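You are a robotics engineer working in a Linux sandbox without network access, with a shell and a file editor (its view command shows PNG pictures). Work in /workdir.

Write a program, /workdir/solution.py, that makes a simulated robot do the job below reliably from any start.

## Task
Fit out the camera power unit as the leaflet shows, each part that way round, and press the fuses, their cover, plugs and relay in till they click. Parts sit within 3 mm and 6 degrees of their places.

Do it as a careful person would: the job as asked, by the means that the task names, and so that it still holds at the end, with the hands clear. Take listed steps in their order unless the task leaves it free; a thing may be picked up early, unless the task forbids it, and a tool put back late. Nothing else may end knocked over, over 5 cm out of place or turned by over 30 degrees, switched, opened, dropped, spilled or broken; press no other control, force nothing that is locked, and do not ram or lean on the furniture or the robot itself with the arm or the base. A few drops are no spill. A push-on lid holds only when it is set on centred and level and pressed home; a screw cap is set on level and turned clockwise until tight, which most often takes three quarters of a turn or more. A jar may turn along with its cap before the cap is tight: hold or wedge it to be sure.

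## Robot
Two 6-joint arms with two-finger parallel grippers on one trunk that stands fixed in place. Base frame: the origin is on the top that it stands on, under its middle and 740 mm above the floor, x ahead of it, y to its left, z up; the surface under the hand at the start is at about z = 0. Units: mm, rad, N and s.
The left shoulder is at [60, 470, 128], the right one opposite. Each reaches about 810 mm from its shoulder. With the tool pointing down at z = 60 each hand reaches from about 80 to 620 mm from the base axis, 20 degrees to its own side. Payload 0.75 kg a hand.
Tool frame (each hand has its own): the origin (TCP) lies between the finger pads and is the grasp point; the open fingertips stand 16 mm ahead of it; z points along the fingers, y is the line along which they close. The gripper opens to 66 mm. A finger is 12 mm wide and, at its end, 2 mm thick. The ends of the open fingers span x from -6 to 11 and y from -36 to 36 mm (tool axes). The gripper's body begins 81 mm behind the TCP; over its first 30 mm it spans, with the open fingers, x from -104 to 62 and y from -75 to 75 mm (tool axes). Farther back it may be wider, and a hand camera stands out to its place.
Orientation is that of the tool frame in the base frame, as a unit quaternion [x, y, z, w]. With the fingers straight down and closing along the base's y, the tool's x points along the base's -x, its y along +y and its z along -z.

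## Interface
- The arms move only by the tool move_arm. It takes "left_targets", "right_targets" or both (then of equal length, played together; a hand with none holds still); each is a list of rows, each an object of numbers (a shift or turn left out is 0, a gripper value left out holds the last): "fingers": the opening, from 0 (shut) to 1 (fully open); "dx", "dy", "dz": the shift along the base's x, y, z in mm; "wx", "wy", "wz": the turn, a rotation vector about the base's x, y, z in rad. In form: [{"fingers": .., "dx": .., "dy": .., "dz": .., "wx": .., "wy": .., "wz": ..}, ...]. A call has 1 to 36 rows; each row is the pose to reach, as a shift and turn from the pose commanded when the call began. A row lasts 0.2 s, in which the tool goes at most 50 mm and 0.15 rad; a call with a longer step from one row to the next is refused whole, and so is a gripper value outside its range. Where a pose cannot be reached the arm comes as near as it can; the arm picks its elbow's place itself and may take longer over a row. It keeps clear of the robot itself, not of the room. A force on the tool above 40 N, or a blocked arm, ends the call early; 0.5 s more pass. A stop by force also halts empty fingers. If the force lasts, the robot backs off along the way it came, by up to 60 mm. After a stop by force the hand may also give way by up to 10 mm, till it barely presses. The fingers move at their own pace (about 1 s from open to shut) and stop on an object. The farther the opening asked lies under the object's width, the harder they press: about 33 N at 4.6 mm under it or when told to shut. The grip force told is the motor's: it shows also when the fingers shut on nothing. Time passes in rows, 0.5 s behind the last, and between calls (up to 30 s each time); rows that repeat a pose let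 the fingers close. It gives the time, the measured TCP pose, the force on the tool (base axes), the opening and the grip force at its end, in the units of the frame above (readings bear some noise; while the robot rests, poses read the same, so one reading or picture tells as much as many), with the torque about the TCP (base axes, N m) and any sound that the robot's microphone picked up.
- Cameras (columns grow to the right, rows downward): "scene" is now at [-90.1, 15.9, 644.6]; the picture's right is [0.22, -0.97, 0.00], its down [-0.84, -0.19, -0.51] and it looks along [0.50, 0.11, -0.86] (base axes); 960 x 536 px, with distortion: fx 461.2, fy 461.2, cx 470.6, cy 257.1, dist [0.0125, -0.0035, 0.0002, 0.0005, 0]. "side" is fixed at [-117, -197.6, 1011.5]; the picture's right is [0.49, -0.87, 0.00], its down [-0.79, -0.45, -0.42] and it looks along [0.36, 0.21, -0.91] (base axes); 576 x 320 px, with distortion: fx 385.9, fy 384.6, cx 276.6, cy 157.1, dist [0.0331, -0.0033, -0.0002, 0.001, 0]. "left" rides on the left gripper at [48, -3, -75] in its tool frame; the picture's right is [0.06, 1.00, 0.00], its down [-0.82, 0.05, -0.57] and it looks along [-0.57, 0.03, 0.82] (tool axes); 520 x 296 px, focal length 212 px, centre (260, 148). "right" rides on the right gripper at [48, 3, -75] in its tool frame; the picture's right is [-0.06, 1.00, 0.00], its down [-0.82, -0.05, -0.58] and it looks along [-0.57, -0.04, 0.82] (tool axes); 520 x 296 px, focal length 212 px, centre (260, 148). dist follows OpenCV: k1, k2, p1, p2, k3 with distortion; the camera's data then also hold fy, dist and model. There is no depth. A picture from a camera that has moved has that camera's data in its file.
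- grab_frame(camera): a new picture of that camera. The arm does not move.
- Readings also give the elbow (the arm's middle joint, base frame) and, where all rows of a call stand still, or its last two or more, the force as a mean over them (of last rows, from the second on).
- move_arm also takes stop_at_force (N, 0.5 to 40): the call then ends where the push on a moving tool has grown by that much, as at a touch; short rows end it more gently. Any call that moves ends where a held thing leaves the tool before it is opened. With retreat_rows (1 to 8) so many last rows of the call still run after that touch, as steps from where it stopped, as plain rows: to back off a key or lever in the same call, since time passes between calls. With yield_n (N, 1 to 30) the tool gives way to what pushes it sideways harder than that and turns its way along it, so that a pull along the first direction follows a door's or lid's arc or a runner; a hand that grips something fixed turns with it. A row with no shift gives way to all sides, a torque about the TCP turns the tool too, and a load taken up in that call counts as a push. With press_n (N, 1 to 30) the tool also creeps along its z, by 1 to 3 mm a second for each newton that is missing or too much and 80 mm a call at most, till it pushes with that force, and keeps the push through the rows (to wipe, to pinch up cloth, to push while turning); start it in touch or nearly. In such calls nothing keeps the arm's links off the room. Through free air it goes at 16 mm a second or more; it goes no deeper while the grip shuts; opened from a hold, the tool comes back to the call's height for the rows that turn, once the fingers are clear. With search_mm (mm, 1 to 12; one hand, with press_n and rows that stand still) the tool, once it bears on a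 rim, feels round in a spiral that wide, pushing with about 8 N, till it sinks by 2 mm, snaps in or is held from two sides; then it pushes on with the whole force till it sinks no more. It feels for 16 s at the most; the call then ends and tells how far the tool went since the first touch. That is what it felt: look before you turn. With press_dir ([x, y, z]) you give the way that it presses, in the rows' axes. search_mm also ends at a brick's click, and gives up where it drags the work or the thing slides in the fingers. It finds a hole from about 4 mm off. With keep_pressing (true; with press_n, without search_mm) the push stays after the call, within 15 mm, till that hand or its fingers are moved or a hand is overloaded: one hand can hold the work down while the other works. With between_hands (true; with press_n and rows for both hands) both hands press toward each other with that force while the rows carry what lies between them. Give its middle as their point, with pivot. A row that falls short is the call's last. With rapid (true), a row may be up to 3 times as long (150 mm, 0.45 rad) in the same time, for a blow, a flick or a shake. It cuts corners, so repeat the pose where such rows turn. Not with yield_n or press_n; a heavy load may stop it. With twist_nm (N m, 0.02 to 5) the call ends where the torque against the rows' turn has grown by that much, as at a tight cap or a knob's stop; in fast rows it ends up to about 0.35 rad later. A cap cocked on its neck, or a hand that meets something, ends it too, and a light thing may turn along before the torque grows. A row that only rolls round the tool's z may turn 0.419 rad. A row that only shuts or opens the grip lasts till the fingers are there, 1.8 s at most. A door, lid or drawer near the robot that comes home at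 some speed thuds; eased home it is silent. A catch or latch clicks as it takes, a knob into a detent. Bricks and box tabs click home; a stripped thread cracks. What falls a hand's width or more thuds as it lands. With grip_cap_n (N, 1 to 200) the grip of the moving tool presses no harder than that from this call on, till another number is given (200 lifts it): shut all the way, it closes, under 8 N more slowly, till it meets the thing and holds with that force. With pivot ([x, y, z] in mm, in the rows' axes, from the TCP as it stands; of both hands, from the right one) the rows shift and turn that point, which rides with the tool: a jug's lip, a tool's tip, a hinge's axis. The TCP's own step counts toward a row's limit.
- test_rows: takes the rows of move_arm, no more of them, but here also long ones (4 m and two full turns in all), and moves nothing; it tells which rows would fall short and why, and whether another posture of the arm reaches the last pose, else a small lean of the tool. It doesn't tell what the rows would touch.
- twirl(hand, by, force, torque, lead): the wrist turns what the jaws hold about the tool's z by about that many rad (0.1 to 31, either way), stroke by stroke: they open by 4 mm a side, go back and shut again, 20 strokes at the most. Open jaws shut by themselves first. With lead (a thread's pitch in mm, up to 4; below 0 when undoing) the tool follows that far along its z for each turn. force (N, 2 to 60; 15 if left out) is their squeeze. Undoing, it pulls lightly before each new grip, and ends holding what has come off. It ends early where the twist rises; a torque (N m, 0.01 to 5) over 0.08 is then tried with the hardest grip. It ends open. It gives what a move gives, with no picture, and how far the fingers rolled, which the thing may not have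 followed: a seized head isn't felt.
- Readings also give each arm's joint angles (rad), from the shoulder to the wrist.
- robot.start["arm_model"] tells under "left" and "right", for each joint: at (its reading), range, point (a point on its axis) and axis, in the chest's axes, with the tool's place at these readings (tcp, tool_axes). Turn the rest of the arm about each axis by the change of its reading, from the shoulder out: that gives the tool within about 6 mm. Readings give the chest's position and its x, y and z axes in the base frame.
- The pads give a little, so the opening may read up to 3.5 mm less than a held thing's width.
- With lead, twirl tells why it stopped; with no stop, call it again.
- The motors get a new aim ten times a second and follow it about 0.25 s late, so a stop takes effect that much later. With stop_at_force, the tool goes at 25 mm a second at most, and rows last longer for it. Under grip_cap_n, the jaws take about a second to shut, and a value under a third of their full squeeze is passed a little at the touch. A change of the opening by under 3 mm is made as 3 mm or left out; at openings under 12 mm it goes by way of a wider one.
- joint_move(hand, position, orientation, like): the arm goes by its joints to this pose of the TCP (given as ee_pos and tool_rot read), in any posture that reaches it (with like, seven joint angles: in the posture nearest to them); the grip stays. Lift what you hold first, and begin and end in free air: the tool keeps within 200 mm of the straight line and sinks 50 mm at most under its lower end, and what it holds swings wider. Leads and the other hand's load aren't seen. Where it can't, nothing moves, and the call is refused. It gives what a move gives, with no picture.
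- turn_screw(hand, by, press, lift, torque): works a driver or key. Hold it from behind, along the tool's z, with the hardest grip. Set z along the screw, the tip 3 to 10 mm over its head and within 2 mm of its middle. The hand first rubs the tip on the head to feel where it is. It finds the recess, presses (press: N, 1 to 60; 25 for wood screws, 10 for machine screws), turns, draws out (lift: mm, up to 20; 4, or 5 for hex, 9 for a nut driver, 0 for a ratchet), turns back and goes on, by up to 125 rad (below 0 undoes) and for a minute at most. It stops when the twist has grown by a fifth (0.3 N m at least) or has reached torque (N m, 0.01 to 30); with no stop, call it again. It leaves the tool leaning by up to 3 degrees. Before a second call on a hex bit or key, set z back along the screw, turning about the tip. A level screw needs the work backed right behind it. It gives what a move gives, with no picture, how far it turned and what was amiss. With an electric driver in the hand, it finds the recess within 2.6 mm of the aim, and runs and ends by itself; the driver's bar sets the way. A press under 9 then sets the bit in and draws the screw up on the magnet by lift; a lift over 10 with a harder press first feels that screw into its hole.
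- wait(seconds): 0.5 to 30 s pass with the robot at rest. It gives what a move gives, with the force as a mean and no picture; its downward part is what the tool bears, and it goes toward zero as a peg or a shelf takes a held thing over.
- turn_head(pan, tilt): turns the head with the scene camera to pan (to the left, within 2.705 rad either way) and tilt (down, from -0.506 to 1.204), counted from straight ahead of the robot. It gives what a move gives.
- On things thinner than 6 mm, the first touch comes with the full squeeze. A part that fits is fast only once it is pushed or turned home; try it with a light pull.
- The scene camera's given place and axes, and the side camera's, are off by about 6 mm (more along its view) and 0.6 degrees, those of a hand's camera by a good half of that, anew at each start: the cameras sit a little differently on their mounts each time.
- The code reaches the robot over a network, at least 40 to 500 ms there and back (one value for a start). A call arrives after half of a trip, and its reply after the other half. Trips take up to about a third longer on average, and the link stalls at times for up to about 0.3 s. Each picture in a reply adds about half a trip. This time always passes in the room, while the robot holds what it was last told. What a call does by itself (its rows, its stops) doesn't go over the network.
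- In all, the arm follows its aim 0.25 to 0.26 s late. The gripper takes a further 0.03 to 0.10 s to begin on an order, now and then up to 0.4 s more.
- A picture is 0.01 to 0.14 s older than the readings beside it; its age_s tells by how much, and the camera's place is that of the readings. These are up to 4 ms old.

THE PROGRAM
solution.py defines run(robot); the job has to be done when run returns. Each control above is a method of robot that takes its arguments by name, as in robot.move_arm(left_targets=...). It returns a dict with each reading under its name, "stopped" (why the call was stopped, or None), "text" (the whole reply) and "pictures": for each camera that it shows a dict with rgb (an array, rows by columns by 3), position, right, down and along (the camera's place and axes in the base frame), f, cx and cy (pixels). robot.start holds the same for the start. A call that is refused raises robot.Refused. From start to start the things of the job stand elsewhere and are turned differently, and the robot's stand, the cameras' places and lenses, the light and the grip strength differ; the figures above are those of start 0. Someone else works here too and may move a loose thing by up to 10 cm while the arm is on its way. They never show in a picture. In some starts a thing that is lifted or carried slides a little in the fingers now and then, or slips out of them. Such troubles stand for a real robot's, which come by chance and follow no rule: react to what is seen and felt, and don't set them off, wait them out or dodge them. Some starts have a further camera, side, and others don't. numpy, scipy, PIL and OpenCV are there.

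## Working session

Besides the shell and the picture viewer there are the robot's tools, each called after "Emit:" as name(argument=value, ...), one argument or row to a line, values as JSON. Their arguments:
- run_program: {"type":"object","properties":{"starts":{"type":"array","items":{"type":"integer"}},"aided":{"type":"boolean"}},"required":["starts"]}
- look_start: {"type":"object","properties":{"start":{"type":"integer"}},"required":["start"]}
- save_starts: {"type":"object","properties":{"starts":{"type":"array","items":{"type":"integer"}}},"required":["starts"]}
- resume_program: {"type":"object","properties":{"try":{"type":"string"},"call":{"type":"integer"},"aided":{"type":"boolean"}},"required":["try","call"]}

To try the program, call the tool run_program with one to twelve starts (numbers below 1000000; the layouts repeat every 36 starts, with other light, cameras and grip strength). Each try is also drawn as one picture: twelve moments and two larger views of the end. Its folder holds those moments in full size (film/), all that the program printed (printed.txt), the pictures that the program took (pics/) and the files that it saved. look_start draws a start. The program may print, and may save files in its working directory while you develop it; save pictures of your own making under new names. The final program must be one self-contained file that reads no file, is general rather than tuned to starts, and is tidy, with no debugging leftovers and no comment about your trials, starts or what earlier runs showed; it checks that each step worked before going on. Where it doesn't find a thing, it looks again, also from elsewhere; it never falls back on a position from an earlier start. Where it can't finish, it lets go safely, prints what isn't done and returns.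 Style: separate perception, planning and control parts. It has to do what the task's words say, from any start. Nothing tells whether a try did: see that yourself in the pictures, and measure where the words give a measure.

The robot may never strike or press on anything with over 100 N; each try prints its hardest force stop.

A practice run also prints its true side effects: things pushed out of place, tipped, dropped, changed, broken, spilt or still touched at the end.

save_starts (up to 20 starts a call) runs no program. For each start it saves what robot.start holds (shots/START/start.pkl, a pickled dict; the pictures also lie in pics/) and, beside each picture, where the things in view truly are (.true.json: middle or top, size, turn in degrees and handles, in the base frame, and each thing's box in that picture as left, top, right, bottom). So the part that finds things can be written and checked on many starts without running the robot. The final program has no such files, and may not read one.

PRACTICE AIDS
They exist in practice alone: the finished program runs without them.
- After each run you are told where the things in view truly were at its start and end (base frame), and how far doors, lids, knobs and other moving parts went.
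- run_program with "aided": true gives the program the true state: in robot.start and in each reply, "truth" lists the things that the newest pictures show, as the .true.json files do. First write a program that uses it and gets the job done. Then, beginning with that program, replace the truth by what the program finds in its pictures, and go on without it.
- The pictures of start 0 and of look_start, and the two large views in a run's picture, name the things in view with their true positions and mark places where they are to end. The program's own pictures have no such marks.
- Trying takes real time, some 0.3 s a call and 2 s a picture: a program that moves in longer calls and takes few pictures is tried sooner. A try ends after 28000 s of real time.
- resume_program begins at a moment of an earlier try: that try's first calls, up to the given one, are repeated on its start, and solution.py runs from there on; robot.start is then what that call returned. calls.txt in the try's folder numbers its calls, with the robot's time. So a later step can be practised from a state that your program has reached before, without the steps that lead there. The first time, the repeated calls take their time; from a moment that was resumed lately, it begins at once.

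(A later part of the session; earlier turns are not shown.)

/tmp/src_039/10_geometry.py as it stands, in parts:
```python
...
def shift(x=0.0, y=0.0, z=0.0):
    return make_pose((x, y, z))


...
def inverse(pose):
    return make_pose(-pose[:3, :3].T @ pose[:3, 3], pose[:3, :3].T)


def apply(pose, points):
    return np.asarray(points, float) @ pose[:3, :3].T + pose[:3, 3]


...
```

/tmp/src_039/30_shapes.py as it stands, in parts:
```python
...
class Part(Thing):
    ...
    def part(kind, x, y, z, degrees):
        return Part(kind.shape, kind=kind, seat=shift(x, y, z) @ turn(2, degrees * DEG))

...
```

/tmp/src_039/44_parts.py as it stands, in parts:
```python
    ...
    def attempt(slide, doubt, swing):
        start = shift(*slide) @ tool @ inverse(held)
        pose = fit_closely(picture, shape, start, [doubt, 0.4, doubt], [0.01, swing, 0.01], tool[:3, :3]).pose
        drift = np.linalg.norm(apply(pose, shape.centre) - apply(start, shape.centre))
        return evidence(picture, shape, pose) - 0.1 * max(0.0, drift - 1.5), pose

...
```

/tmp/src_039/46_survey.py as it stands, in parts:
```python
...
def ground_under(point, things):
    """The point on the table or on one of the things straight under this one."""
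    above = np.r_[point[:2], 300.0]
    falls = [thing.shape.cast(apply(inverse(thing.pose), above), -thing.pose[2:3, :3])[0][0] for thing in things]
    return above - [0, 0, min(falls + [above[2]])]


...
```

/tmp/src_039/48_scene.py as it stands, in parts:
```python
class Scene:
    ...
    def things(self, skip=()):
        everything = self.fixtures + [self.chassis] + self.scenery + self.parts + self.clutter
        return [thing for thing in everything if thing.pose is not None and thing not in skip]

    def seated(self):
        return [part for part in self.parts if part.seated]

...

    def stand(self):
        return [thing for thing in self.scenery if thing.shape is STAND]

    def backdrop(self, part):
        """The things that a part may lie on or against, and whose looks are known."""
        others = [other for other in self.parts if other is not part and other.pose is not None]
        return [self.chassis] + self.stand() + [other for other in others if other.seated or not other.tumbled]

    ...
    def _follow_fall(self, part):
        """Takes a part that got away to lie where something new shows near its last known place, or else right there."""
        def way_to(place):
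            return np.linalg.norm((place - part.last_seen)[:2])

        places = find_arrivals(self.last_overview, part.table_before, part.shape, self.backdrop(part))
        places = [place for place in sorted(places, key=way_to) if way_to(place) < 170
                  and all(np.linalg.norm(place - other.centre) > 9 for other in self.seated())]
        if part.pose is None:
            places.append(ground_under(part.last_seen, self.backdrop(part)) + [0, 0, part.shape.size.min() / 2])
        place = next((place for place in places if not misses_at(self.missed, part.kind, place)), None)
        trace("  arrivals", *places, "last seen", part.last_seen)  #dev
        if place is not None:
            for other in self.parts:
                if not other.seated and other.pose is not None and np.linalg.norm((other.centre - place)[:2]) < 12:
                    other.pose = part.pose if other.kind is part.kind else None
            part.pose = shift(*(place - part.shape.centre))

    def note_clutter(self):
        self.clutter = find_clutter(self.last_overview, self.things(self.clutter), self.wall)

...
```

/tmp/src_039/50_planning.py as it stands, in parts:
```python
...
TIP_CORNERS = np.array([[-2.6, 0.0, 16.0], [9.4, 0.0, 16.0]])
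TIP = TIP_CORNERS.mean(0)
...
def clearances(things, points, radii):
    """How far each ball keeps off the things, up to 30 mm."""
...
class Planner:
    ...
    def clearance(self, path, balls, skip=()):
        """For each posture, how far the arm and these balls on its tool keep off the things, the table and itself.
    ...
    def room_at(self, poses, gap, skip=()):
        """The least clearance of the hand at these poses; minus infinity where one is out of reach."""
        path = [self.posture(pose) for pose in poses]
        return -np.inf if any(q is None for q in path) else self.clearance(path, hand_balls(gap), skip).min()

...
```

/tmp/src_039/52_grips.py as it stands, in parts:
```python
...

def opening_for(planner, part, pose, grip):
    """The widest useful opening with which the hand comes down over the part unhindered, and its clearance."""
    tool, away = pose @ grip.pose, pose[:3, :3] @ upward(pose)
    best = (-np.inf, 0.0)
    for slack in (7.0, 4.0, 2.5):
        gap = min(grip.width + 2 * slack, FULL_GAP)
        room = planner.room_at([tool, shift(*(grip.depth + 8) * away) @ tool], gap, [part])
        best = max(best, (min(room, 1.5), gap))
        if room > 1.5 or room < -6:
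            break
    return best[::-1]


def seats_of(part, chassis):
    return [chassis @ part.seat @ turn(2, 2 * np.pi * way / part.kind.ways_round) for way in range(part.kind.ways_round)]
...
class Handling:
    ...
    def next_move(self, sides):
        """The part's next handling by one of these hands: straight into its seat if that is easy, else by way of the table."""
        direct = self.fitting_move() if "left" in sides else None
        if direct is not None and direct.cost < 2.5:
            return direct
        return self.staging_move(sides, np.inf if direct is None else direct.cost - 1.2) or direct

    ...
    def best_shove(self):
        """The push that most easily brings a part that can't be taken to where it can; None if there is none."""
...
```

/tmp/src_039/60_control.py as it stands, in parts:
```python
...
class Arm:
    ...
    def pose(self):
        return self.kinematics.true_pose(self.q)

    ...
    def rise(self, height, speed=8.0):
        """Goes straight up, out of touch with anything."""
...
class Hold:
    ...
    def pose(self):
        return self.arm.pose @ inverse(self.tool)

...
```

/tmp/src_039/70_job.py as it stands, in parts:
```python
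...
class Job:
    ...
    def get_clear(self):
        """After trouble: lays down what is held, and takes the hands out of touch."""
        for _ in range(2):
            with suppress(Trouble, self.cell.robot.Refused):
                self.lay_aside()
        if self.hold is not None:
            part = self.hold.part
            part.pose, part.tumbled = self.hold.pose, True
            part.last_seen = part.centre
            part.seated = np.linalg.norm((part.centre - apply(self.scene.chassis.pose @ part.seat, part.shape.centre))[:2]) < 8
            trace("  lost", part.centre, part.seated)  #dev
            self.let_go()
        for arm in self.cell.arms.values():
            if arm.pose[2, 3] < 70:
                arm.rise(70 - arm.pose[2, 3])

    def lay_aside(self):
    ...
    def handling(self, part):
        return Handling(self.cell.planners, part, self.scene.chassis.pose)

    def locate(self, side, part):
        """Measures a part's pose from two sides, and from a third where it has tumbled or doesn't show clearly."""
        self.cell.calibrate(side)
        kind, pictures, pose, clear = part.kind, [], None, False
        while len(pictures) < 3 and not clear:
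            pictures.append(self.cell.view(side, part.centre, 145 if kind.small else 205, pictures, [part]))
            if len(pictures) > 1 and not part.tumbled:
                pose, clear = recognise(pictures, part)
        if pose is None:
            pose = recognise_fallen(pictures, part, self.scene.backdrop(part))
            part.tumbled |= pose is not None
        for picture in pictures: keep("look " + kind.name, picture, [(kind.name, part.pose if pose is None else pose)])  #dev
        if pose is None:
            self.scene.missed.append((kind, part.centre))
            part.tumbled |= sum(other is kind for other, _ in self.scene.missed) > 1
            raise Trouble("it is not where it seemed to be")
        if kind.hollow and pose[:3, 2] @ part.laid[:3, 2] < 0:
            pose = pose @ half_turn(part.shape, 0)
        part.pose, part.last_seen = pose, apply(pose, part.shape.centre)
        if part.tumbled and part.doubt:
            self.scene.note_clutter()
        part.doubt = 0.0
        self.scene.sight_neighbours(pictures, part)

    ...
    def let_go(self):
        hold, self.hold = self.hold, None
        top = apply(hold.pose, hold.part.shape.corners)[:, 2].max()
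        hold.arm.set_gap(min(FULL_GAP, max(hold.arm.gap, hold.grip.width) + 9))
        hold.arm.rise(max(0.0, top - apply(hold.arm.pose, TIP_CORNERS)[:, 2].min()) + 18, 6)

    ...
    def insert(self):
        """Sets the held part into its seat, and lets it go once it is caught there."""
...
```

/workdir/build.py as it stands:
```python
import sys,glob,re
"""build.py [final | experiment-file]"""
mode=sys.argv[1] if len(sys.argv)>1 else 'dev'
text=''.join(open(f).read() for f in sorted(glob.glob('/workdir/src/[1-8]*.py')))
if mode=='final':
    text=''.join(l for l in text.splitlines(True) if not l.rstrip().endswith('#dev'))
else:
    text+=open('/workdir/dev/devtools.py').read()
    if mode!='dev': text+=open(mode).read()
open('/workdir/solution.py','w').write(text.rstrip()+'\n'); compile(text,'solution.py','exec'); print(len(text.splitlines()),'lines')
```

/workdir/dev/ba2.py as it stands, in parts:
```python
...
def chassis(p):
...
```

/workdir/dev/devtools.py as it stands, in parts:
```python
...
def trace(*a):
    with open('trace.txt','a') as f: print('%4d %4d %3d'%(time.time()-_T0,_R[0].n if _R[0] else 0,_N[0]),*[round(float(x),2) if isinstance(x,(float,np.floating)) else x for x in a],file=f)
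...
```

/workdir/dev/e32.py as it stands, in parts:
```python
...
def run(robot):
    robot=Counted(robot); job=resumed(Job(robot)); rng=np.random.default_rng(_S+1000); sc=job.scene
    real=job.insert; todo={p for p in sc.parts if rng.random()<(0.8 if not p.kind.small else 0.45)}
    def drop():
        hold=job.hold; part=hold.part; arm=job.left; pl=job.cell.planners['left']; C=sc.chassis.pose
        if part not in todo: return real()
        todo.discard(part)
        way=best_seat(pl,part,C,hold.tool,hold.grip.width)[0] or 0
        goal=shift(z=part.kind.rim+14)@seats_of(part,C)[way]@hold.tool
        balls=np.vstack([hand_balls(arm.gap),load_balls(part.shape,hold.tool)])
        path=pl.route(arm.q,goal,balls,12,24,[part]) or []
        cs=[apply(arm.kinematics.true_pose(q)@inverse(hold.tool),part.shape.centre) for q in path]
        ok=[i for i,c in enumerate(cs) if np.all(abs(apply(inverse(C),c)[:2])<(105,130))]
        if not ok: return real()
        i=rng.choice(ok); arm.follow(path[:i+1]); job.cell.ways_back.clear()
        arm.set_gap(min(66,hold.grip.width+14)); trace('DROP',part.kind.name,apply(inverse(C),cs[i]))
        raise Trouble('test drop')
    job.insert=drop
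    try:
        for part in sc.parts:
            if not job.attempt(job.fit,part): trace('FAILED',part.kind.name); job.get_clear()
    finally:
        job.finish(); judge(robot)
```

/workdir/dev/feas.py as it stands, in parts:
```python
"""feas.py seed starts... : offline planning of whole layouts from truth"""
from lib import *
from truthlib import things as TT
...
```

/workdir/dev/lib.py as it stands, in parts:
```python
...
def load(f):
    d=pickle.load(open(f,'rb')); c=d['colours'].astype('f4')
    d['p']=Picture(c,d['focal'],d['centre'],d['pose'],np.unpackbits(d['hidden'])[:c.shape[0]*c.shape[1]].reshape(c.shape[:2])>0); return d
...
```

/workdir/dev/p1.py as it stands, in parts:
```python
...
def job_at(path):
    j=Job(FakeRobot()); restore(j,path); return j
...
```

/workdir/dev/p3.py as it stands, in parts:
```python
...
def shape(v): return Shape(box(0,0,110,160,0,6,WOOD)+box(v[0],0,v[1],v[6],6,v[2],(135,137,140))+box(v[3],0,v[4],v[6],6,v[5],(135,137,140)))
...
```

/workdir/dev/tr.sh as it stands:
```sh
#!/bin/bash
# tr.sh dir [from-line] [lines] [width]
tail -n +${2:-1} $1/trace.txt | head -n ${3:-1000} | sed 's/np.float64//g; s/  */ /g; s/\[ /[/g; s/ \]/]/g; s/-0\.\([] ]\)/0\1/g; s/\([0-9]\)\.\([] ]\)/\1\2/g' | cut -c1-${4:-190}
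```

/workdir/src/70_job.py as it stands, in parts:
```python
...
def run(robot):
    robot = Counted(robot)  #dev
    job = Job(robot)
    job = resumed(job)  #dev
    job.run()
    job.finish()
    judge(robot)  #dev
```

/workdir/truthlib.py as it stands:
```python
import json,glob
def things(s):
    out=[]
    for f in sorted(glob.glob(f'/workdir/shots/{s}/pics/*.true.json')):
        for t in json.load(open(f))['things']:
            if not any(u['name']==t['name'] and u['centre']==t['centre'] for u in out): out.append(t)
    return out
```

```bash
cd /workdir; cat > /tmp/ed1.py <<'E'
import sys; sys.path.insert(0,'dev'); from ed import sub
sub('52_grips.py','''def opening_for(planner, part, pose, grip):''','''def closing_room(things, tool, width, gap):
    """The least clearance of the fingertips on their way from this opening to a part of this width."""
    ways = np.linspace(width / 2 + 0.5, gap / 2, 6)
    tips = np.array([(x, y, TIP[2] - 1.5) for x in np.linspace(*TIP_CORNERS[:, 0], 4) for y in np.r_[ways, -ways]])
    return clearances(things, apply(tool, tips), np.zeros(len(tips))).min()


def opening_for(planner, part, pose, grip):''')
sub('52_grips.py','''        room = planner.room_at([tool, shift(*(grip.depth + 8) * away) @ tool], gap, [part])
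        best = max(best, (min(room, 1.5), gap))
        if room > 1.5 or room < -6:
            break
''','''        room = planner.room_at([tool, shift(*(grip.depth + 8) * away) @ tool], gap, [part])
        if room < -6:
            break
        room = min(room, 2.5 * closing_room(planner.scene.things([part]), tool, grip.width, gap))
        best = max(best, (min(room, 1.5), gap))
        if room > 1.5:
            break
''')
sub('52_grips.py','''    """The widest useful opening with which the hand comes down over the part unhindered, and its clearance."""''','''    """The widest useful opening with which the hand comes down over the part and shuts unhindered, and its clearance."""''')
sub('48_scene.py','''        places = [place for place in sorted(places, key=way_to) if way_to(place) < 170
                  and all(np.linalg.norm(place - other.centre) > 9 for other in self.seated())]
        if part.pose is None:
            places.append(ground_under(part.last_seen, self.backdrop(part)) + [0, 0, part.shape.size.min() / 2])
''','''        places = [place for place in sorted(places, key=way_to) if way_to(place) < 170 and not self.taken(place)]
        if any(other.pose is None for other in self.parts if other.kind is part.kind):
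            below = ground_under(part.last_seen, self.backdrop(part)) + [0, 0, part.shape.size.min() / 2]
            places.insert(sum(way_to(place) < 35 for place in places), below)
''')
sub('48_scene.py','''    def stand(self):''','''    def taken(self, place):
        """Whether a seated part has its middle here."""
        return any(np.linalg.norm(place - part.centre) < 9 for part in self.seated())

    def stand(self):''')
sub('70_job.py','''        if pose is None:
            self.scene.missed.append((kind, part.centre))''','''        if pose is None or self.scene.taken(apply(pose, part.shape.centre)):
            self.scene.missed.append((kind, part.centre))''')
sub('70_job.py','''            part = self.hold.part
            part.pose, part.tumbled = self.hold.pose, True
            part.last_seen = part.centre
            part.seated = np.linalg.norm((part.centre - apply(self.scene.chassis.pose @ part.seat, part.shape.centre))[:2]) < 8
            trace("  lost", part.centre, part.seated)  #dev
            self.let_go()
        for arm in self.cell.arms.values():
            if arm.pose[2, 3] < 70:
                arm.rise(70 - arm.pose[2, 3])
''','''            part, seat = self.hold.part, self.scene.chassis.pose @ self.hold.part.seat
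            part.last_seen, part.tumbled = apply(self.hold.pose, part.shape.centre), True
            part.seated = np.linalg.norm((part.last_seen - apply(seat, part.shape.centre))[:2]) < 8
            part.pose = shift(z=part.kind.entry) @ seat if part.seated else self.hold.pose
            trace("  lost", part.last_seen, part.seated)  #dev
            self.let_go()
        for arm in self.cell.arms.values():
            least = min(arm.pose[2, 3] + 40, 190) if isinstance(self.trouble, NoWay) else 70
            if arm.pose[2, 3] < least:
                arm.rise(least - arm.pose[2, 3])
''')
E
python3 /tmp/ed1.py; cat > dev/y2.py <<'E'
from x4 import *
VERBOSE[0]=False
def st(run,n):
    ns=sorted(int(f.split('_')[-1][:-4]) for f in glob.glob(f'runs/{run}/keep/state_*')); return job_at(f'runs/{run}/keep/state_{max(k for k in ns if k<=n)}.pkl')
for run,call,idx,keeps in (('039_start114',850,None,(204,219,225,237)),('039_start115',609,3,(165,180,195))):
    j=st(run,call); part=j.scene.parts[idx] if idx else next(p for p in j.scene.parts if p.tumbled and not p.seated)
    for k in keeps:
        d=load(glob.glob(f'runs/{run}/keep/{k:03d}_*')[0]); part.pose=d['items'][0][1]; part.doubt=0; j.scene.note_clutter()
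        print(run,k,apply(inverse(j.scene.chassis.pose),part.centre)); 
        m=j.handling(part).next_move(['left']); print('  move',m and (round(m.cost,1),m.grip.width,m.gap,m.place is not None))
        s=j.handling(part).best_shove(); print('  shove',s and (s.step,round(s.cost,1)))
E
OMP_NUM_THREADS=1 python3 dev/y2.py
```

```text
Traceback (most recent call last):
  File "/workdir/dev/y2.py", line 8, in <module>
    d=load(glob.glob(f'runs/{run}/keep/{k:03d}_*')[0]); part.pose=d['items'][0][1]; part.doubt=0; j.scene.note_clutter()
                                                                                                  ~~~~~~~~~~~~~~~~~~~~^^
  File "/workdir/src/48_scene.py", line 98, in note_clutter
    self.clutter = find_clutter(self.last_overview, self.things(self.clutter), self.wall)
                   ~~~~~~~~~~~~^^^^^^^^^^^^^^^^^^^^^^^^^^^^^^^^^^^^^^^^^^^^^^^^^^^^^^^^^^
  File "/workdir/src/46_survey.py", line 204, in find_clutter
    unknown = overview.seen & ~overview.covered(known, 5) & ~arms & (GROUND[..., 1] < wall.pose[1, 3] - 25)
              ^^^^^^^^^^^^^
AttributeError: 'NoneType' object has no attribute 'seen'
```

```bash
cd /workdir; sed -i 's/; j.scene.note_clutter()/; j.scene.clutter=[c for c in j.scene.clutter if c.shape.size.max()>30]/' dev/y2.py; OMP_NUM_THREADS=1 python3 dev/y2.py
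```

```text
039_start114 204 [-84.91  11.33  19.73]
  move (np.float64(8.4), np.float64(15.5), np.float64(23.5), True)
  shove (array([ 5.53, 18.18,  0.  ]), np.float64(7.1))
039_start114 219 [-86.77 -35.98  15.93]
  move (np.float64(6.3), np.float64(23.0), np.float64(37.0), True)
  shove (array([19.  , -0.42,  0.  ]), np.float64(5.8))
039_start114 225 [-88.93 -35.98  15.93]
  move (np.float64(6.3), np.float64(23.0), np.float64(37.0), True)
  shove (array([19.  , -0.43,  0.  ]), np.float64(4.2))
039_start114 237 [-88.16 -65.37  15.56]
  move (np.float64(6.3), np.float64(23.0), np.float64(37.0), True)
  shove (array([19.  ,  0.02,  0.  ]), np.float64(5.9))
039_start115 165 [-83.81  90.58  12.75]
  move (np.float64(9.6), np.float64(19.1), np.float64(33.1), True)
  shove (array([ -0.85, -18.98,   0.  ]), np.float64(7.4))
039_start115 180 [-84.91  49.36  12.86]
  move (np.float64(8.1), np.float64(19.0), np.float64(24.0), False)
  shove (array([ 1.3 , 33.98,  0.  ]), np.float64(7.5))
039_start115 195 [-84.27  42.48  12.85]
  move (np.float64(8.1), np.float64(19.0), np.float64(27.0), False)
  shove (array([  0.45, -34.  ,   0.  ]), np.float64(8.3))
```

```bash
cd /workdir; sed -n '40,60p' dev/feas.py; (OMP_NUM_THREADS=1 timeout 560 python3 dev/feas.py 1 $(seq 0 2 35) > /tmp/feas_new_a.txt &) ; sed "s#from lib import \*#exec(open('/workdir/dev/lib.py').read().replace('/workdir/src/','/tmp/src_039/'))#" dev/feas.py > /tmp/feas_old.py; OMP_NUM_THREADS=1 timeout 560 python3 /tmp/feas_old.py 1 $(seq 0 2 35) > /tmp/feas_old_a.txt; sleep 15; wc -l /tmp/feas_*_a.txt; diff /tmp/feas_old_a.txt /tmp/feas_new_a.txt | cut -c1-260
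```

```text
            else: note+=' LOOP'
            if any(x.isupper() for x in note) or k>1 or m.cost>3.5: out.append('%s(%d %d)%s'%(p.kind.name[:4],*at[:2],note))
        p.pose=ch@p.seat; p.doubt=0; p.seated=True
    print(s,ch[:2,3],'miss',len(miss),'|'.join(out),flush=True)
if __name__=='__main__':
    for s in map(int,sys.argv[2:]): play(s,int(sys.argv[1]))
  18 /tmp/feas_new_a.txt
  18 /tmp/feas_old_a.txt
  36 total
```

```bash
cd /workdir; python3 - <<'E'
s=open('dev/e32.py').read()
s=s.replace("""        for part in sc.parts:
            if not job.attempt(job.fit,part): trace('FAILED',part.kind.name); job.get_clear()
""","        job.run()\n")
open('dev/e33.py','w').write(s)
E
python3 build.py dev/e33.py
```

```text
2737 lines
```

Emit:
run_program(
  starts=[114,115,118,121,122,123,124,125],
  aided=true,
)

```text
start 114: the program ran to its end; ended at 2763 s after 1159 calls; force stops 0; side effects: none; picture: runs/040_start114/film.png
truly, at the start (base frame, mm): supply module middle [250.0, 323.0, 17.0], turned -51.0 degrees; backup battery middle [351.0, 295.0, 26.0], turned -85.0 degrees; purple fuse middle [82.0, -142.0, 3.0], turned -5.0 degrees; pink fuse middle [448.0, -43.0, 3.0], turned 28.0 degrees; orange fuse middle [463.0, -155.0, 3.0], turned 14.0 degrees; red fuse middle [413.0, -152.0, 3.0], turned 40.0 degrees; output plug middle [474.0, 49.0, 6.0], turned -15.0 degrees; output plug middle [371.0, -111.0, 6.0], turned 44.0 degrees; output plug middle [92.0, -246.0, 6.0], turned -101.0 degrees; output plug middle [174.0, -246.0, 6.0], turned 36.0 degrees; blue relay middle [100.0, 43.0, 14.0], turned 130.0 degrees; fuse cover middle [433.0, 457.0, 14.0], turned 14.0 degrees; fuse stand middle [278.0, -145.0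, 8.0], turned -90.0 degrees; power unit chassis middle [313.0, 100.0, 11.0], turned -90.0 degrees; sensor board middle [296.0, -376.0, 23.0], turned -90.0 degrees; sealing ring middle [380.0, -376.0, 18.0], turned -90.0 degrees
truly, at the end (base frame, mm): supply module middle [370.0, 159.0, 23.0], turned -90.0 degrees; backup battery middle [369.0, 39.0, 32.0], turned -90.0 degrees; purple fuse middle [297.0, 191.0, 22.0], turned -91.0 degrees; pink fuse middle [297.0, 157.0, 22.0], turned -91.0 degrees; orange fuse middle [297.0, 123.0, 22.0], turned -90.0 degrees; red fuse middle [297.0, 89.0, 22.0], turned -90.0 degrees; output plug middle [247.0, 191.0, 24.0], turned -90.0 degrees; output plug middle [247.0, 123.0, 24.0], turned 90.0 degrees; output plug middle [247.0, 89.0, 24.0], turned 90.0 degrees; output plug middle [247.0, 157.0, 24.0], turned 90.0 degrees; blue relay middle [283.0, 24.0, 31.0], turned 179.0 degrees; fuse cover middle [297.0, 140.0, 24.0], turned -90.0 degrees; power board middle [296.0, -464.0, 21.0], turned -90.0 degrees; diode ring middle [380.0, -464.0, 19.0], turned -90.0 degrees; sensor board middle [296.0, -376.0, 23.0], turned -90.0 degrees; ribbed parts board middle [338.0, -420.0, 8.0], turned -90.0 degrees
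All parts are fitted.

start 115: the program ran to its end; ended at 1862 s after 583 calls; force stops 0; side effects: none; picture: runs/040_start115/film.png
truly, at the start (base frame, mm): supply module middle [120.0, 273.0, 17.0], turned -107.0 degrees; backup battery middle [418.0, 314.0, 26.0], turned 23.0 degrees; purple fuse middle [318.0, -47.0, 3.0], turned -178.0 degrees; pink fuse middle [367.0, -101.0, 3.0], turned 95.0 degrees; orange fuse middle [191.0, -191.0, 3.0], turned 163.0 degrees; red fuse middle [192.0, -317.0, 3.0], turned -138.0 degrees; output plug middle [419.0, -73.0, 6.0], turned 25.0 degrees; output plug middle [371.0, -62.0, 6.0], turned -26.0 degrees; output plug middle [127.0, -70.0, 6.0], turned 47.0 degrees; output plug middle [265.0, -96.0, 12.0], turned 70.0 degrees; blue relay middle [132.0, -234.0, 14.0], turned -174.0 degrees; fuse cover middle [311.0, 426.0, 14.0], turned -41.0 degrees; fuse stand middle [258.0, -150.0, 8.0], turned -88.0 degrees; power unit chassis middle [313.0, 100.0, 11.0], turned -90.0 degrees; leaflet middle [637.0, 100.0, 133.0], turned -90.0 degrees; sealing ring middle [380.0, -376.0, 18.0], turned -90.0 degrees
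truly, at the end (base frame, mm): supply module middle [369.0, 159.0, 23.0], turned -90.0 degrees; backup battery middle [369.0, 40.0, 32.0], turned -90.0 degrees; purple fuse middle [228.0, 135.0, 12.0], turned 154.0 degrees; pink fuse middle [367.0, -101.0, 3.0], turned 95.0 degrees; orange fuse middle [191.0, -191.0, 3.0], turned 163.0 degrees; red fuse middle [192.0, -317.0, 3.0], turned -138.0 degrees; output plug middle [419.0, -73.0, 6.0], turned 25.0 degrees; output plug middle [371.0, -62.0, 6.0], turned -26.0 degrees; output plug middle [127.0, -70.0, 6.0], turned 47.0 degrees; output plug middle [265.0, -96.0, 12.0], turned 70.0 degrees; blue relay middle [132.0, -234.0, 14.0], turned -174.0 degrees; fuse cover middle [311.0, 426.0, 14.0], turned -41.0 degrees; power board middle [296.0, -464.0, 21.0], turned -90.0 degrees; diode ring middle [380.0, -464.0, 19.0], turned -90.0 degrees; sensor board middle [296.0, -376.0, 23.0], turned -90.0 degrees; ribbed parts board middle [338.0, -420.0, 8.0], turned -90.0 degrees
Not done: purple fuse, pink fuse, orange fuse, red fuse, fuse cover, plug, plug, plug, plug, relay. The last trouble: the fingers do not get down beside it.

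start 118: the program ran to its end; ended at 2894 s after 1286 calls; force stops 0; side effects: none; picture: runs/040_start118/film.png
truly, at the start (base frame, mm): supply module middle [451.0, 348.0, 17.0], turned -28.0 degrees; backup battery middle [310.0, 335.0, 26.0], turned 116.0 degrees; purple fuse middle [382.0, -112.0, 3.0], turned 133.0 degrees; pink fuse middle [172.0, 77.0, 3.0], turned -143.0 degrees; orange fuse middle [500.0, 70.0, 3.0], turned 73.0 degrees; red fuse middle [95.0, -127.0, 3.0], turned 5.0 degrees; output plug middle [392.0, -65.0, 6.0], turned -136.0 degrees; output plug middle [109.0, 75.0, 6.0], turned 72.0 degrees; output plug middle [363.0, -238.0, 6.0], turned -9.0 degrees; output plug middle [83.0, -25.0, 6.0], turned 89.0 degrees; blue relay middle [477.0, 17.0, 14.0], turned 135.0 degrees; fuse cover middle [480.0, 197.0, 14.0], turned -104.0 degrees; power unit chassis middle [313.0, 100.0, 11.0], turned -90.0 degrees; fuse stand middle [278.0, -145.0, 8.0], turned -90.0 degrees; leaflet middle [637.0, 100.0, 133.0], turned -90.0 degrees; sealing ring middle [380.0, -376.0, 18.0], turned -90.0 degrees
truly, at the end (base frame, mm): supply module middle [368.0, 160.0, 23.0], turned -90.0 degrees; backup battery middle [369.0, 41.0, 32.0], turned -90.0 degrees; purple fuse middle [296.0, 191.0, 22.0], turned -90.0 degrees; pink fuse middle [296.0, 157.0, 22.0], turned -89.0 degrees; orange fuse middle [296.0, 123.0, 22.0], turned 90.0 degrees; red fuse middle [296.0, 89.0, 22.0], turned -90.0 degrees; output plug middle [246.0, 157.0, 24.0], turned 90.0 degrees; output plug middle [246.0, 123.0, 24.0], turned 90.0 degrees; output plug middle [246.0, 191.0, 24.0], turned -89.0 degrees; output plug middle [246.0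, 89.0, 24.0], turned -90.0 degrees; blue relay middle [283.0, 24.0, 31.0], turned 90.0 degrees; fuse cover middle [296.0, 140.0, 24.0], turned -90.0 degrees; power board middle [296.0, -464.0, 21.0], turned -90.0 degrees; diode ring middle [380.0, -464.0, 19.0], turned -90.0 degrees; sensor board middle [296.0, -376.0, 23.0], turned -90.0 degrees; ribbed parts board middle [338.0, -420.0, 8.0], turned -90.0 degrees
All parts are fitted.

start 121: the program ran to its end; ended at 2687 s after 1051 calls; force stops 0; side effects: none; picture: runs/040_start121/film.png
truly, at the start (base frame, mm): supply module middle [45.0, 310.0, 17.0], turned -86.0 degrees; backup battery middle [272.0, 303.0, 26.0], turned -18.0 degrees; purple fuse middle [160.0, -237.0, 3.0], turned 150.0 degrees; pink fuse middle [210.0, -183.0, 3.0], turned 90.0 degrees; orange fuse middle [138.0, -32.0, 3.0], turned -165.0 degrees; red fuse middle [220.0, -134.0, 3.0], turned 26.0 degrees; output plug middle [158.0, 13.0, 6.0], turned -115.0 degrees; output plug middle [443.0, 9.0, 6.0], turned 27.0 degrees; output plug middle [80.0, -72.0, 6.0], turned 43.0 degrees; output plug middle [381.0, -59.0, 9.0], turned 69.0 degrees; blue relay middle [374.0, 278.0, 14.0], turned -84.0 degrees; fuse cover middle [412.0, 380.0, 14.0], turned -157.0 degrees; fuse stand middle [315.0, -131.0, 8.0], turned -92.0 degrees; power unit chassis middle [313.0, 100.0, 11.0], turned -90.0 degrees; leaflet middle [591.0, 96.0, 133.0], turned -88.0 degrees; sensor board middle [296.0, -376.0, 23.0], turned -90.0 degrees
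truly, at the end (base frame, mm): supply module middle [370.0, 160.0, 23.0], turned -90.0 degrees; backup battery middle [369.0, 40.0, 32.0], turned -90.0 degrees; purple fuse middle [297.0, 191.0, 22.0], turned -90.0 degrees; pink fuse middle [297.0, 157.0, 22.0], turned -91.0 degrees; orange fuse middle [297.0, 123.0, 22.0], turned 90.0 degrees; red fuse middle [297.0, 89.0, 22.0], turned 90.0 degrees; output plug middle [247.0, 191.0, 24.0], turned 89.0 degrees; output plug middle [247.0, 89.0, 24.0], turned 89.0 degrees; output plug middle [247.0, 157.0, 24.0], turned -90.0 degrees; output plug middle [247.0, 123.0, 24.0], turned 90.0 degrees; blue relay middle [283.0, 24.0, 31.0], turned -178.0 degrees; fuse cover middle [297.0, 140.0, 24.0], turned -90.0 degrees; power board middle [296.0, -464.0, 21.0], turned -90.0 degrees; diode ring middle [380.0, -464.0, 19.0], turned -90.0 degrees; sensor board middle [296.0, -376.0, 23.0], turned -90.0 degrees; ribbed parts board middle [338.0, -420.0, 8.0], turned -90.0 degrees
All parts are fitted.

start 122: the program ran to its end; ended at 2594 s after 1002 calls; force stops 0; side effects: none; picture: runs/040_start122/film.png
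truly, at the start (base frame, mm): supply module middle [118.0, 262.0, 17.0], turned -43.0 degrees; backup battery middle [463.0, 204.0, 26.0], turned -103.0 degrees; purple fuse middle [248.0, -287.0, 3.0], turned 157.0 degrees; pink fuse middle [486.0, -131.0, 3.0], turned 83.0 degrees; orange fuse middle [358.0, -63.0, 7.0], turned -4.0 degrees; red fuse middle [494.0, 126.0, 3.0], turned -173.0 degrees; output plug middle [507.0, 74.0, 6.0], turned 171.0 degrees; output plug middle [120.0, -279.0, 6.0], turned -147.0 degrees; output plug middle [162.0, -66.0, 6.0], turned -32.0 degrees; output plug middle [454.0, 84.0, 6.0], turned -78.0 degrees; blue relay middle [127.0, -3.0, 14.0], turned 23.0 degrees; fuse cover middle [354.0, 364.0, 14.0], turned 152.0 degrees; fuse stand middle [294.0, -138.0, 8.0], turned -95.0 degrees; power unit chassis middle [313.0, 100.0, 11.0], turned -90.0 degrees; leaflet middle [637.0, 100.0, 133.0], turned -90.0 degrees; sealing ring middle [380.0, -376.0, 18.0], turned -90.0 degrees
truly, at the end (base frame, mm): supply module middle [369.0, 161.0, 23.0], turned -90.0 degrees; backup battery middle [369.0, 40.0, 32.0], turned -90.0 degrees; purple fuse middle [297.0, 191.0, 22.0], turned -89.0 degrees; pink fuse middle [297.0, 157.0, 22.0], turned -91.0 degrees; orange fuse middle [297.0, 123.0, 22.0], turned -90.0 degrees; red fuse middle [297.0, 89.0, 22.0], turned 90.0 degrees; output plug middle [247.0, 123.0, 24.0], turned 88.0 degrees; output plug middle [247.0, 157.0, 24.0], turned 90.0 degrees; output plug middle [247.0, 191.0, 24.0], turned 90.0 degrees; output plug middle [247.0, 89.0, 24.0], turned 90.0 degrees; blue relay middle [283.0, 24.0, 31.0], turned -90.0 degrees; fuse cover middle [297.0, 140.0, 24.0], turned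 90.0 degrees; power board middle [296.0, -464.0, 21.0], turned -90.0 degrees; diode ring middle [380.0, -464.0, 19.0], turned -90.0 degrees; sensor board middle [296.0, -376.0, 23.0], turned -90.0 degrees; ribbed parts board middle [338.0, -420.0, 8.0], turned -90.0 degrees
All parts are fitted.

start 123: the program ran to its end; ended at 2307 s after 852 calls; force stops 0; side effects: none; picture: runs/040_start123/film.png
truly, at the start (base frame, mm): supply module middle [392.0, 313.0, 17.0], turned -107.0 degrees; backup battery middle [265.0, 296.0, 26.0], turned 91.0 degrees; purple fuse middle [480.0, -26.0, 3.0], turned 179.0 degrees; pink fuse middle [174.0, 83.0, 3.0], turned 146.0 degrees; orange fuse middle [365.0, -190.0, 3.0], turned 61.0 degrees; red fuse middle [127.0, 6.0, 3.0], turned -63.0 degrees; output plug middle [395.0, -78.0, 6.0], turned 174.0 degrees; output plug middle [115.0, -127.0, 6.0], turned 129.0 degrees; output plug middle [171.0, -44.0, 6.0], turned 79.0 degrees; output plug middle [469.0, 26.0, 6.0], turned 155.0 degrees; blue relay middle [180.0, -258.0, 14.0], turned -27.0 degrees; fuse cover middle [379.0, 413.0, 14.0], turned 171.0 degrees; fuse stand middle [278.0, -145.0, 8.0], turned -90.0 degrees; power unit chassis middle [313.0, 100.0, 11.0], turned -90.0 degrees; leaflet middle [614.0, 86.0, 133.0], turned -88.0 degrees; sealing ring middle [380.0, -376.0, 18.0], turned -90.0 degrees
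truly, at the end (base frame, mm): supply module middle [370.0, 160.0, 23.0], turned -90.0 degrees; backup battery middle [369.0, 40.0, 32.0], turned -90.0 degrees; purple fuse middle [297.0, 191.0, 22.0], turned -90.0 degrees; pink fuse middle [297.0, 157.0, 22.0], turned -90.0 degrees; orange fuse middle [297.0, 123.0, 22.0], turned 89.0 degrees; red fuse middle [297.0, 89.0, 22.0], turned 90.0 degrees; output plug middle [395.0, -78.0, 6.0], turned 174.0 degrees; output plug middle [115.0, -127.0, 6.0], turned 129.0 degrees; output plug middle [171.0, -44.0, 6.0], turned 79.0 degrees; output plug middle [469.0, 26.0, 6.0], turned 155.0 degrees; blue relay middle [180.0, -258.0, 14.0], turned -27.0 degrees; fuse cover middle [324.0, 141.0, 30.0], turned -90.0 degrees; power board middle [296.0, -464.0, 21.0], turned -90.0 degrees; diode ring middle [380.0, -464.0, 19.0], turned -90.0 degrees; sensor board middle [296.0, -376.0, 23.0], turned -90.0 degrees; ribbed parts board middle [338.0, -420.0, 8.0], turned -90.0 degrees
Not done: fuse cover, plug, plug, plug, plug, relay. The last trouble: it is not where it seemed to be.

start 124: the program ran to its end; ended at 4076 s after 1491 calls; force stops 11, the hardest at 40 N; side effects: none; picture: runs/040_start124/film.png
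truly, at the start (base frame, mm): supply module middle [256.0, 421.0, 17.0], turned 44.0 degrees; backup battery middle [306.0, 285.0, 26.0], turned -174.0 degrees; purple fuse middle [448.0, 52.0, 3.0], turned -152.0 degrees; pink fuse middle [447.0, 274.0, 3.0], turned 144.0 degrees; orange fuse middle [171.0, -63.0, 3.0], turned 84.0 degrees; red fuse middle [373.0, -127.0, 3.0], turned -26.0 degrees; output plug middle [475.0, -151.0, 6.0], turned -141.0 degrees; output plug middle [79.0, 6.0, 6.0], turned 113.0 degrees; output plug middle [158.0, 56.0, 6.0], turned -144.0 degrees; output plug middle [410.0, -144.0, 6.0], turned 172.0 degrees; blue relay middle [132.0, -11.0, 14.0], turned -111.0 degrees; fuse cover middle [430.0, 423.0, 14.0], turned -56.0 degrees; fuse stand middle [278.0, -145.0, 8.0], turned -90.0 degrees; power unit chassis middle [313.0, 100.0, 11.0], turned -90.0 degrees; leaflet middle [606.0, 156.0, 133.0], turned -91.0 degrees; sealing ring middle [380.0, -376.0, 18.0], turned -90.0 degrees
truly, at the end (base frame, mm): supply module middle [369.0, 160.0, 23.0], turned -90.0 degrees; backup battery middle [368.0, 41.0, 32.0], turned -90.0 degrees; purple fuse middle [297.0, 191.0, 22.0], turned -90.0 degrees; pink fuse middle [297.0, 157.0, 22.0], turned 90.0 degrees; orange fuse middle [297.0, 123.0, 22.0], turned 90.0 degrees; red fuse middle [297.0, 89.0, 22.0], turned 91.0 degrees; output plug middle [247.0, 123.0, 24.0], turned 90.0 degrees; output plug middle [247.0, 89.0, 24.0], turned 90.0 degrees; output plug middle [247.0, 157.0, 24.0], turned 90.0 degrees; output plug middle [247.0, 191.0, 24.0], turned 90.0 degrees; blue relay middle [283.0, 24.0, 31.0], turned 180.0 degrees; fuse cover middle [297.0, 140.0, 24.0], turned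 90.0 degrees; power board middle [296.0, -464.0, 21.0], turned -90.0 degrees; diode ring middle [380.0, -464.0, 19.0], turned -90.0 degrees; sensor board middle [296.0, -376.0, 23.0], turned -90.0 degrees; ribbed parts board middle [338.0, -420.0, 8.0], turned -90.0 degrees
All parts are fitted.

start 125: the program ran to its end; ended at 2589 s after 1068 calls; force stops 0; side effects: none; picture: runs/040_start125/film.png
truly, at the start (base frame, mm): supply module middle [176.0, 343.0, 17.0], turned -79.0 degrees; backup battery middle [335.0, 388.0, 26.0], turned 109.0 degrees; purple fuse middle [159.0, -111.0, 3.0], turned 94.0 degrees; pink fuse middle [108.0, -71.0, 3.0], turned 147.0 degrees; orange fuse middle [424.0, -97.0, 3.0], turned -79.0 degrees; red fuse middle [451.0, -55.0, 3.0], turned -176.0 degrees; output plug middle [211.0, -292.0, 6.0], turned -179.0 degrees; output plug middle [363.0, -152.0, 6.0], turned 64.0 degrees; output plug middle [105.0, -157.0, 6.0], turned 108.0 degrees; output plug middle [159.0, 11.0, 6.0], turned -59.0 degrees; blue relay middle [102.0, 61.0, 14.0], turned 43.0 degrees; fuse cover middle [447.0, 375.0, 14.0], turned -46.0 degrees; power unit chassis middle [313.0, 100.0, 11.0], turned -90.0 degrees; fuse stand middle [278.0, -145.0, 8.0], turned -90.0 degrees; leaflet middle [628.0, 115.0, 133.0], turned -91.0 degrees; sensor board middle [296.0, -376.0, 23.0], turned -90.0 degrees
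truly, at the end (base frame, mm): supply module middle [370.0, 160.0, 23.0], turned -90.0 degrees; backup battery middle [370.0, 45.0, 37.0], turned -90.0 degrees; purple fuse middle [297.0, 191.0, 22.0], turned -90.0 degrees; pink fuse middle [297.0, 157.0, 22.0], turned -90.0 degrees; orange fuse middle [297.0, 123.0, 22.0], turned -91.0 degrees; red fuse middle [297.0, 89.0, 22.0], turned 90.0 degrees; output plug middle [247.0, 123.0, 24.0], turned -90.0 degrees; output plug middle [247.0, 191.0, 24.0], turned 89.0 degrees; output plug middle [247.0, 157.0, 24.0], turned -90.0 degrees; output plug middle [247.0, 89.0, 24.0], turned 89.0 degrees; blue relay middle [283.0, 24.0, 31.0], turned 178.0 degrees; fuse cover middle [297.0, 140.0, 24.0], turned -90.0 degrees; power board middle [296.0, -464.0, 21.0], turned -90.0 degrees; diode ring middle [380.0, -464.0, 19.0], turned -90.0 degrees; sensor board middle [296.0, -376.0, 23.0], turned -90.0 degrees; ribbed parts board middle [338.0, -420.0, 8.0], turned -90.0 degrees
All parts are fitted.
```

```bash
cd /workdir; for s in 115 123 124; do echo "== $s"; dev/tr.sh runs/040_start$s 1 4000 130 | grep 'TROUBLE\|DROP\|FAILED\|SLID\|LOOSE\|VERDICT\|stopped in\| lost\|shove \|pop' | grep -v 'since the first touch\|test drop'; done; echo; dev/tr.sh runs/040_start125 1 4000 150 | grep -n -i 'battery' | grep -v spotted | head -30
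```

```text
== 115
 152 44 6 DROP supply [-100.5 62.1 202]
 154 46 6 lost [216 162.1 203] False
 514 112 20 TROUBLE it is not where it seemed to be
 667 146 31 TROUBLE it is not where it seemed to be
 743 158 36 TROUBLE it is not where it seemed to be
1051 219 54 held 51.8 SLID [-1.6 0 3.5 -0.1 -3.7 0.2] ev 0.46
1207 275 69 DROP battery [51.2 -53.6 91.8]
1209 277 69 lost [367.1 48.8 91.1] False
1455 369 93 DROP purple fuse [-97.8 24.2 50.8]
1456 371 93 lost [223.1 124.7 52.4] False
1501 388 99 TROUBLE the fingers do not get down beside it
1559 408 105 TROUBLE the fingers do not get down beside it
1604 420 110 shove purple fuse left [-0.1 19 0] cost 9.32 [0 0 -1]
1663 441 114 TROUBLE the fingers do not get down beside it
1710 458 120 TROUBLE the fingers do not get down beside it
1761 474 126 TROUBLE the fingers do not get down beside it
1814 492 132 TROUBLE the fingers do not get down beside it
1873 509 138 TROUBLE the fingers do not get down beside it
1935 525 144 TROUBLE the fingers do not get down beside it
1999 543 150 TROUBLE the fingers do not get down beside it
2058 561 156 TROUBLE the fingers do not get down beside it
2114 579 162 TROUBLE the fingers do not get down beside it
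2122 583 162 VERDICT BAD 10: purple fuse [-69 -56 -10] y64 t90; pink fuse [70 -258 -19] y5 t90; orange fuse [-106 -314 -19] y73 t9
== 123
 133 43 7 DROP supply [56.1 60.1 46.8]
 135 45 7 lost [367.8 155.9 45.4] True
 222 70 14 DROP battery [30.9 50.9 96.4]
 225 72 14 lost [345 143.8 99.7] False
 547 147 30 TROUBLE the arm has no free way
 670 193 43 DROP purple fuse [-42.3 89.9 53.5]
 673 195 43 lost [272.2 187 55.2] False
1128 369 86 DROP orange fuse [-46.2 5.1 54.6]
1131 371 86 lost [266 100.3 54.1] False
1327 456 108 TROUBLE it did not sit right
1475 517 123 DROP red fuse [-64.6 -53.2 56.3]
1477 519 123 lost [246.8 42.6 57.6] False
1726 626 152 DROP fuse cover [-2.3 57.3 75.5]
1728 628 152 lost [308.8 152 75.9] False
1767 641 157 TROUBLE it is not where it seemed to be
1808 652 162 TROUBLE it is not where it seemed to be
1851 664 167 TROUBLE it is not where it seemed to be
2036 721 192 TROUBLE it is nowhere to be seen
2074 733 197 TROUBLE it is not where it seemed to be
2115 744 202 TROUBLE it is not where it seemed to be
2156 756 207 TROUBLE it is not where it seemed to be
2315 813 232 TROUBLE it is nowhere to be seen
2351 824 237 TROUBLE it is not where it seemed to be
2406 837 242 TROUBLE it is not where it seemed to be
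2445 849 247 TROUBLE it is not where it seemed to be
2454 852 247 VERDICT BAD 6: fuse cover [27 1 6] y0 t75; plug [-76 -235 -18] y-11 t90; plug [-76 -201 -18] y-11 t90
== 124
 157 44 6 DROP supply [50.6 118.7 101.8]
 159 46 6 lost [366.6 218.2 103.4] False
 435 103 22 DROP battery [64.2 -33.3 95.5]
 440 105 22 lost [380.7 67.8 96.8] False
 626 153 31 held 51.8 LOOSE [-1.2 -0.1 1.5 -0.3 -0.5 0] ev 0.14
 645 156 32 held 51.8 LOOSE [0.3 -0.1 0.1 0.2 -0.2 0.1] ev 0.37
 711 178 38 TEXT stopped in row 7 (left hand): the force on the tool passed its limit at 40 N (the readings are from after the sto
 711 178 38 TROUBLE the arm was stopped on its way
 870 215 49 TEXT stopped in row 7 (left hand): the force on the tool passed its limit at 40 N (the readings are from after the sto
 870 215 49 TROUBLE the arm was stopped on its way
1012 252 60 TEXT stopped in row 7 (left hand): the force on the tool passed its limit at 40 N (the readings are from after the sto
1012 252 60 TROUBLE the arm was stopped on its way
1158 291 71 TEXT stopped in row 7 (left hand): the force on the tool passed its limit at 40 N (the readings are from after the sto
1158 291 71 TROUBLE the arm was stopped on its way
1308 328 82 TEXT stopped in row 7 (left hand): the force on the tool passed its limit at 40 N (the readings are from after the sto
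1308 328 82 TROUBLE the arm was stopped on its way
1460 366 93 TEXT stopped in row 7 (left hand): the force on the tool passed its limit at 40 N (the readings are from after the sto
1460 366 93 TROUBLE the arm was stopped on its way
1603 404 104 TEXT stopped in row 7 (left hand): the force on the tool passed its limit at 40 N (the readings are from after the st
1603 404 104 TROUBLE the arm was stopped on its way
1742 442 115 TEXT stopped in row 7 (left hand): the force on the tool passed its limit at 40 N (the readings are from after the st
1742 442 115 TROUBLE the arm was stopped on its way
1889 481 126 TEXT stopped in row 7 (left hand): the force on the tool passed its limit at 40 N (the readings are from after the st
1889 481 126 TROUBLE the arm was stopped on its way
1896 485 126 TEXT stopped in row 6 (left hand): the force on the tool passed its limit at 40 N (the readings are from after the st
1903 489 126 TEXT stopped in row 5 (left hand): the force on the tool passed its limit at 40 N (the readings are from after the st
1903 489 126 lost [116.5 -175.8 47] False
2262 601 156 DROP purple fuse [-66 70.1 54.1]
2263 603 156 lost [250.5 171.3 54.9] False
2313 621 162 TROUBLE the fingers do not get down beside it
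2382 637 168 TROUBLE the fingers do not get down beside it
2429 649 173 shove purple fuse left [0.3 19 0] cost 6.99 [0 0.4 -0.9]
2486 670 177 TROUBLE the fingers do not get down beside it
2532 686 183 TROUBLE the fingers do not get down beside it
2570 698 188 shove purple fuse left [-0.2 -34 0] cost 9.15 [0 0 -1]
2617 718 192 TROUBLE the fingers do not get down beside it
2980 921 244 DROP orange fuse [-104.8 -72.2 49.5]
2982 923 244 lost [214.1 28.8 48.4] False
3259 1095 290 DROP fuse cover [58.3 126.2 74.4]
3260 1097 290 lost [372.8 227 73.7] False
3410 1187 312 DROP plug [-69.4 83.6 75.7]
3411 1189 312 lost [249.3 184.4 80.6] True
3423 1197 314 TROUBLE it is not in its seat
3899 1491 386 VERDICT GOOD

28: 175 56 10 CHECKPOINT 56 fit battery
31: 198 63 11 located battery score 1.34 lead 0.44 tint 0.86 0.76 112 [328.2 393.2 25.8] [0 0 1] was [328.6 392.2 26.1]
32: 198 63 13 pick battery left cost 0.0 gap 57.15 depth 22.0 width 43.15 [0 0 -1] 
37: 229 75 15 DROP battery [82.2 8.1 95.5]
43: 251 82 16 CHECKPOINT 82 fit battery
47: 335 90 17 fallen battery score 0.54 tint 0.86 [395.7 78.3 55.7] [-0.2 0.1 1] was [414.5 80.1 23.8]
49: 336 90 20 pick battery left cost 0.6 gap 57.15 depth 22.0 width 43.15 [0.1 0 -1] 
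54: 395 100 22 CHECKPOINT 100 insert battery
70: 454 116 25 inspect battery [0 4.1 6.8 1.3 -0.2 0.9] ev [30 36 42 9] TRUE [-0.1 6 4.9] y-89 t6
73: 471 125 26 inspect battery [0.3 3.8 8.2 0.6 -0.3 1] ev [25 24 37 9] TRUE [-0.1 6 4.9] y-89 t6
74: 471 125 27 pick battery left cost 0.0 gap 57.15 depth 22.0 width 43.15 [0 0 -1] 
79: 489 130 29 CHECKPOINT 130 fit battery
81: 496 132 29 inspect battery [-1.8 0.2 0.9 -1 2.6 -0.5] ev [39 39 35 31] TRUE [-0.1 6 4.9] y-89 t6
297:1454 521 123 CHECKPOINT 521 check battery
299:1456 523 123 inspect battery [-2.2 3 3.7 1.6 3.2 -0.5] ev [39 40 42 34] TRUE [0.9 6 4.9] y-90 t6
302:1469 532 124 inspect battery [-2.1 2.1 2.8 0.8 3.5 -0.7] ev [42 43 43 35] TRUE [0.9 6 4.9] y-90 t6
604:2655 1050 250 CHECKPOINT 1050 check battery
606:2657 1052 250 inspect battery [0.8 2.7 0.7 1.7 -0.4 -0.3] ev [42 42 19 9] TRUE [0.9 5 4.9] y-90 t6
625:2676 1068 257 VERDICT BAD 1: battery [1 5 5] y0 t6
```

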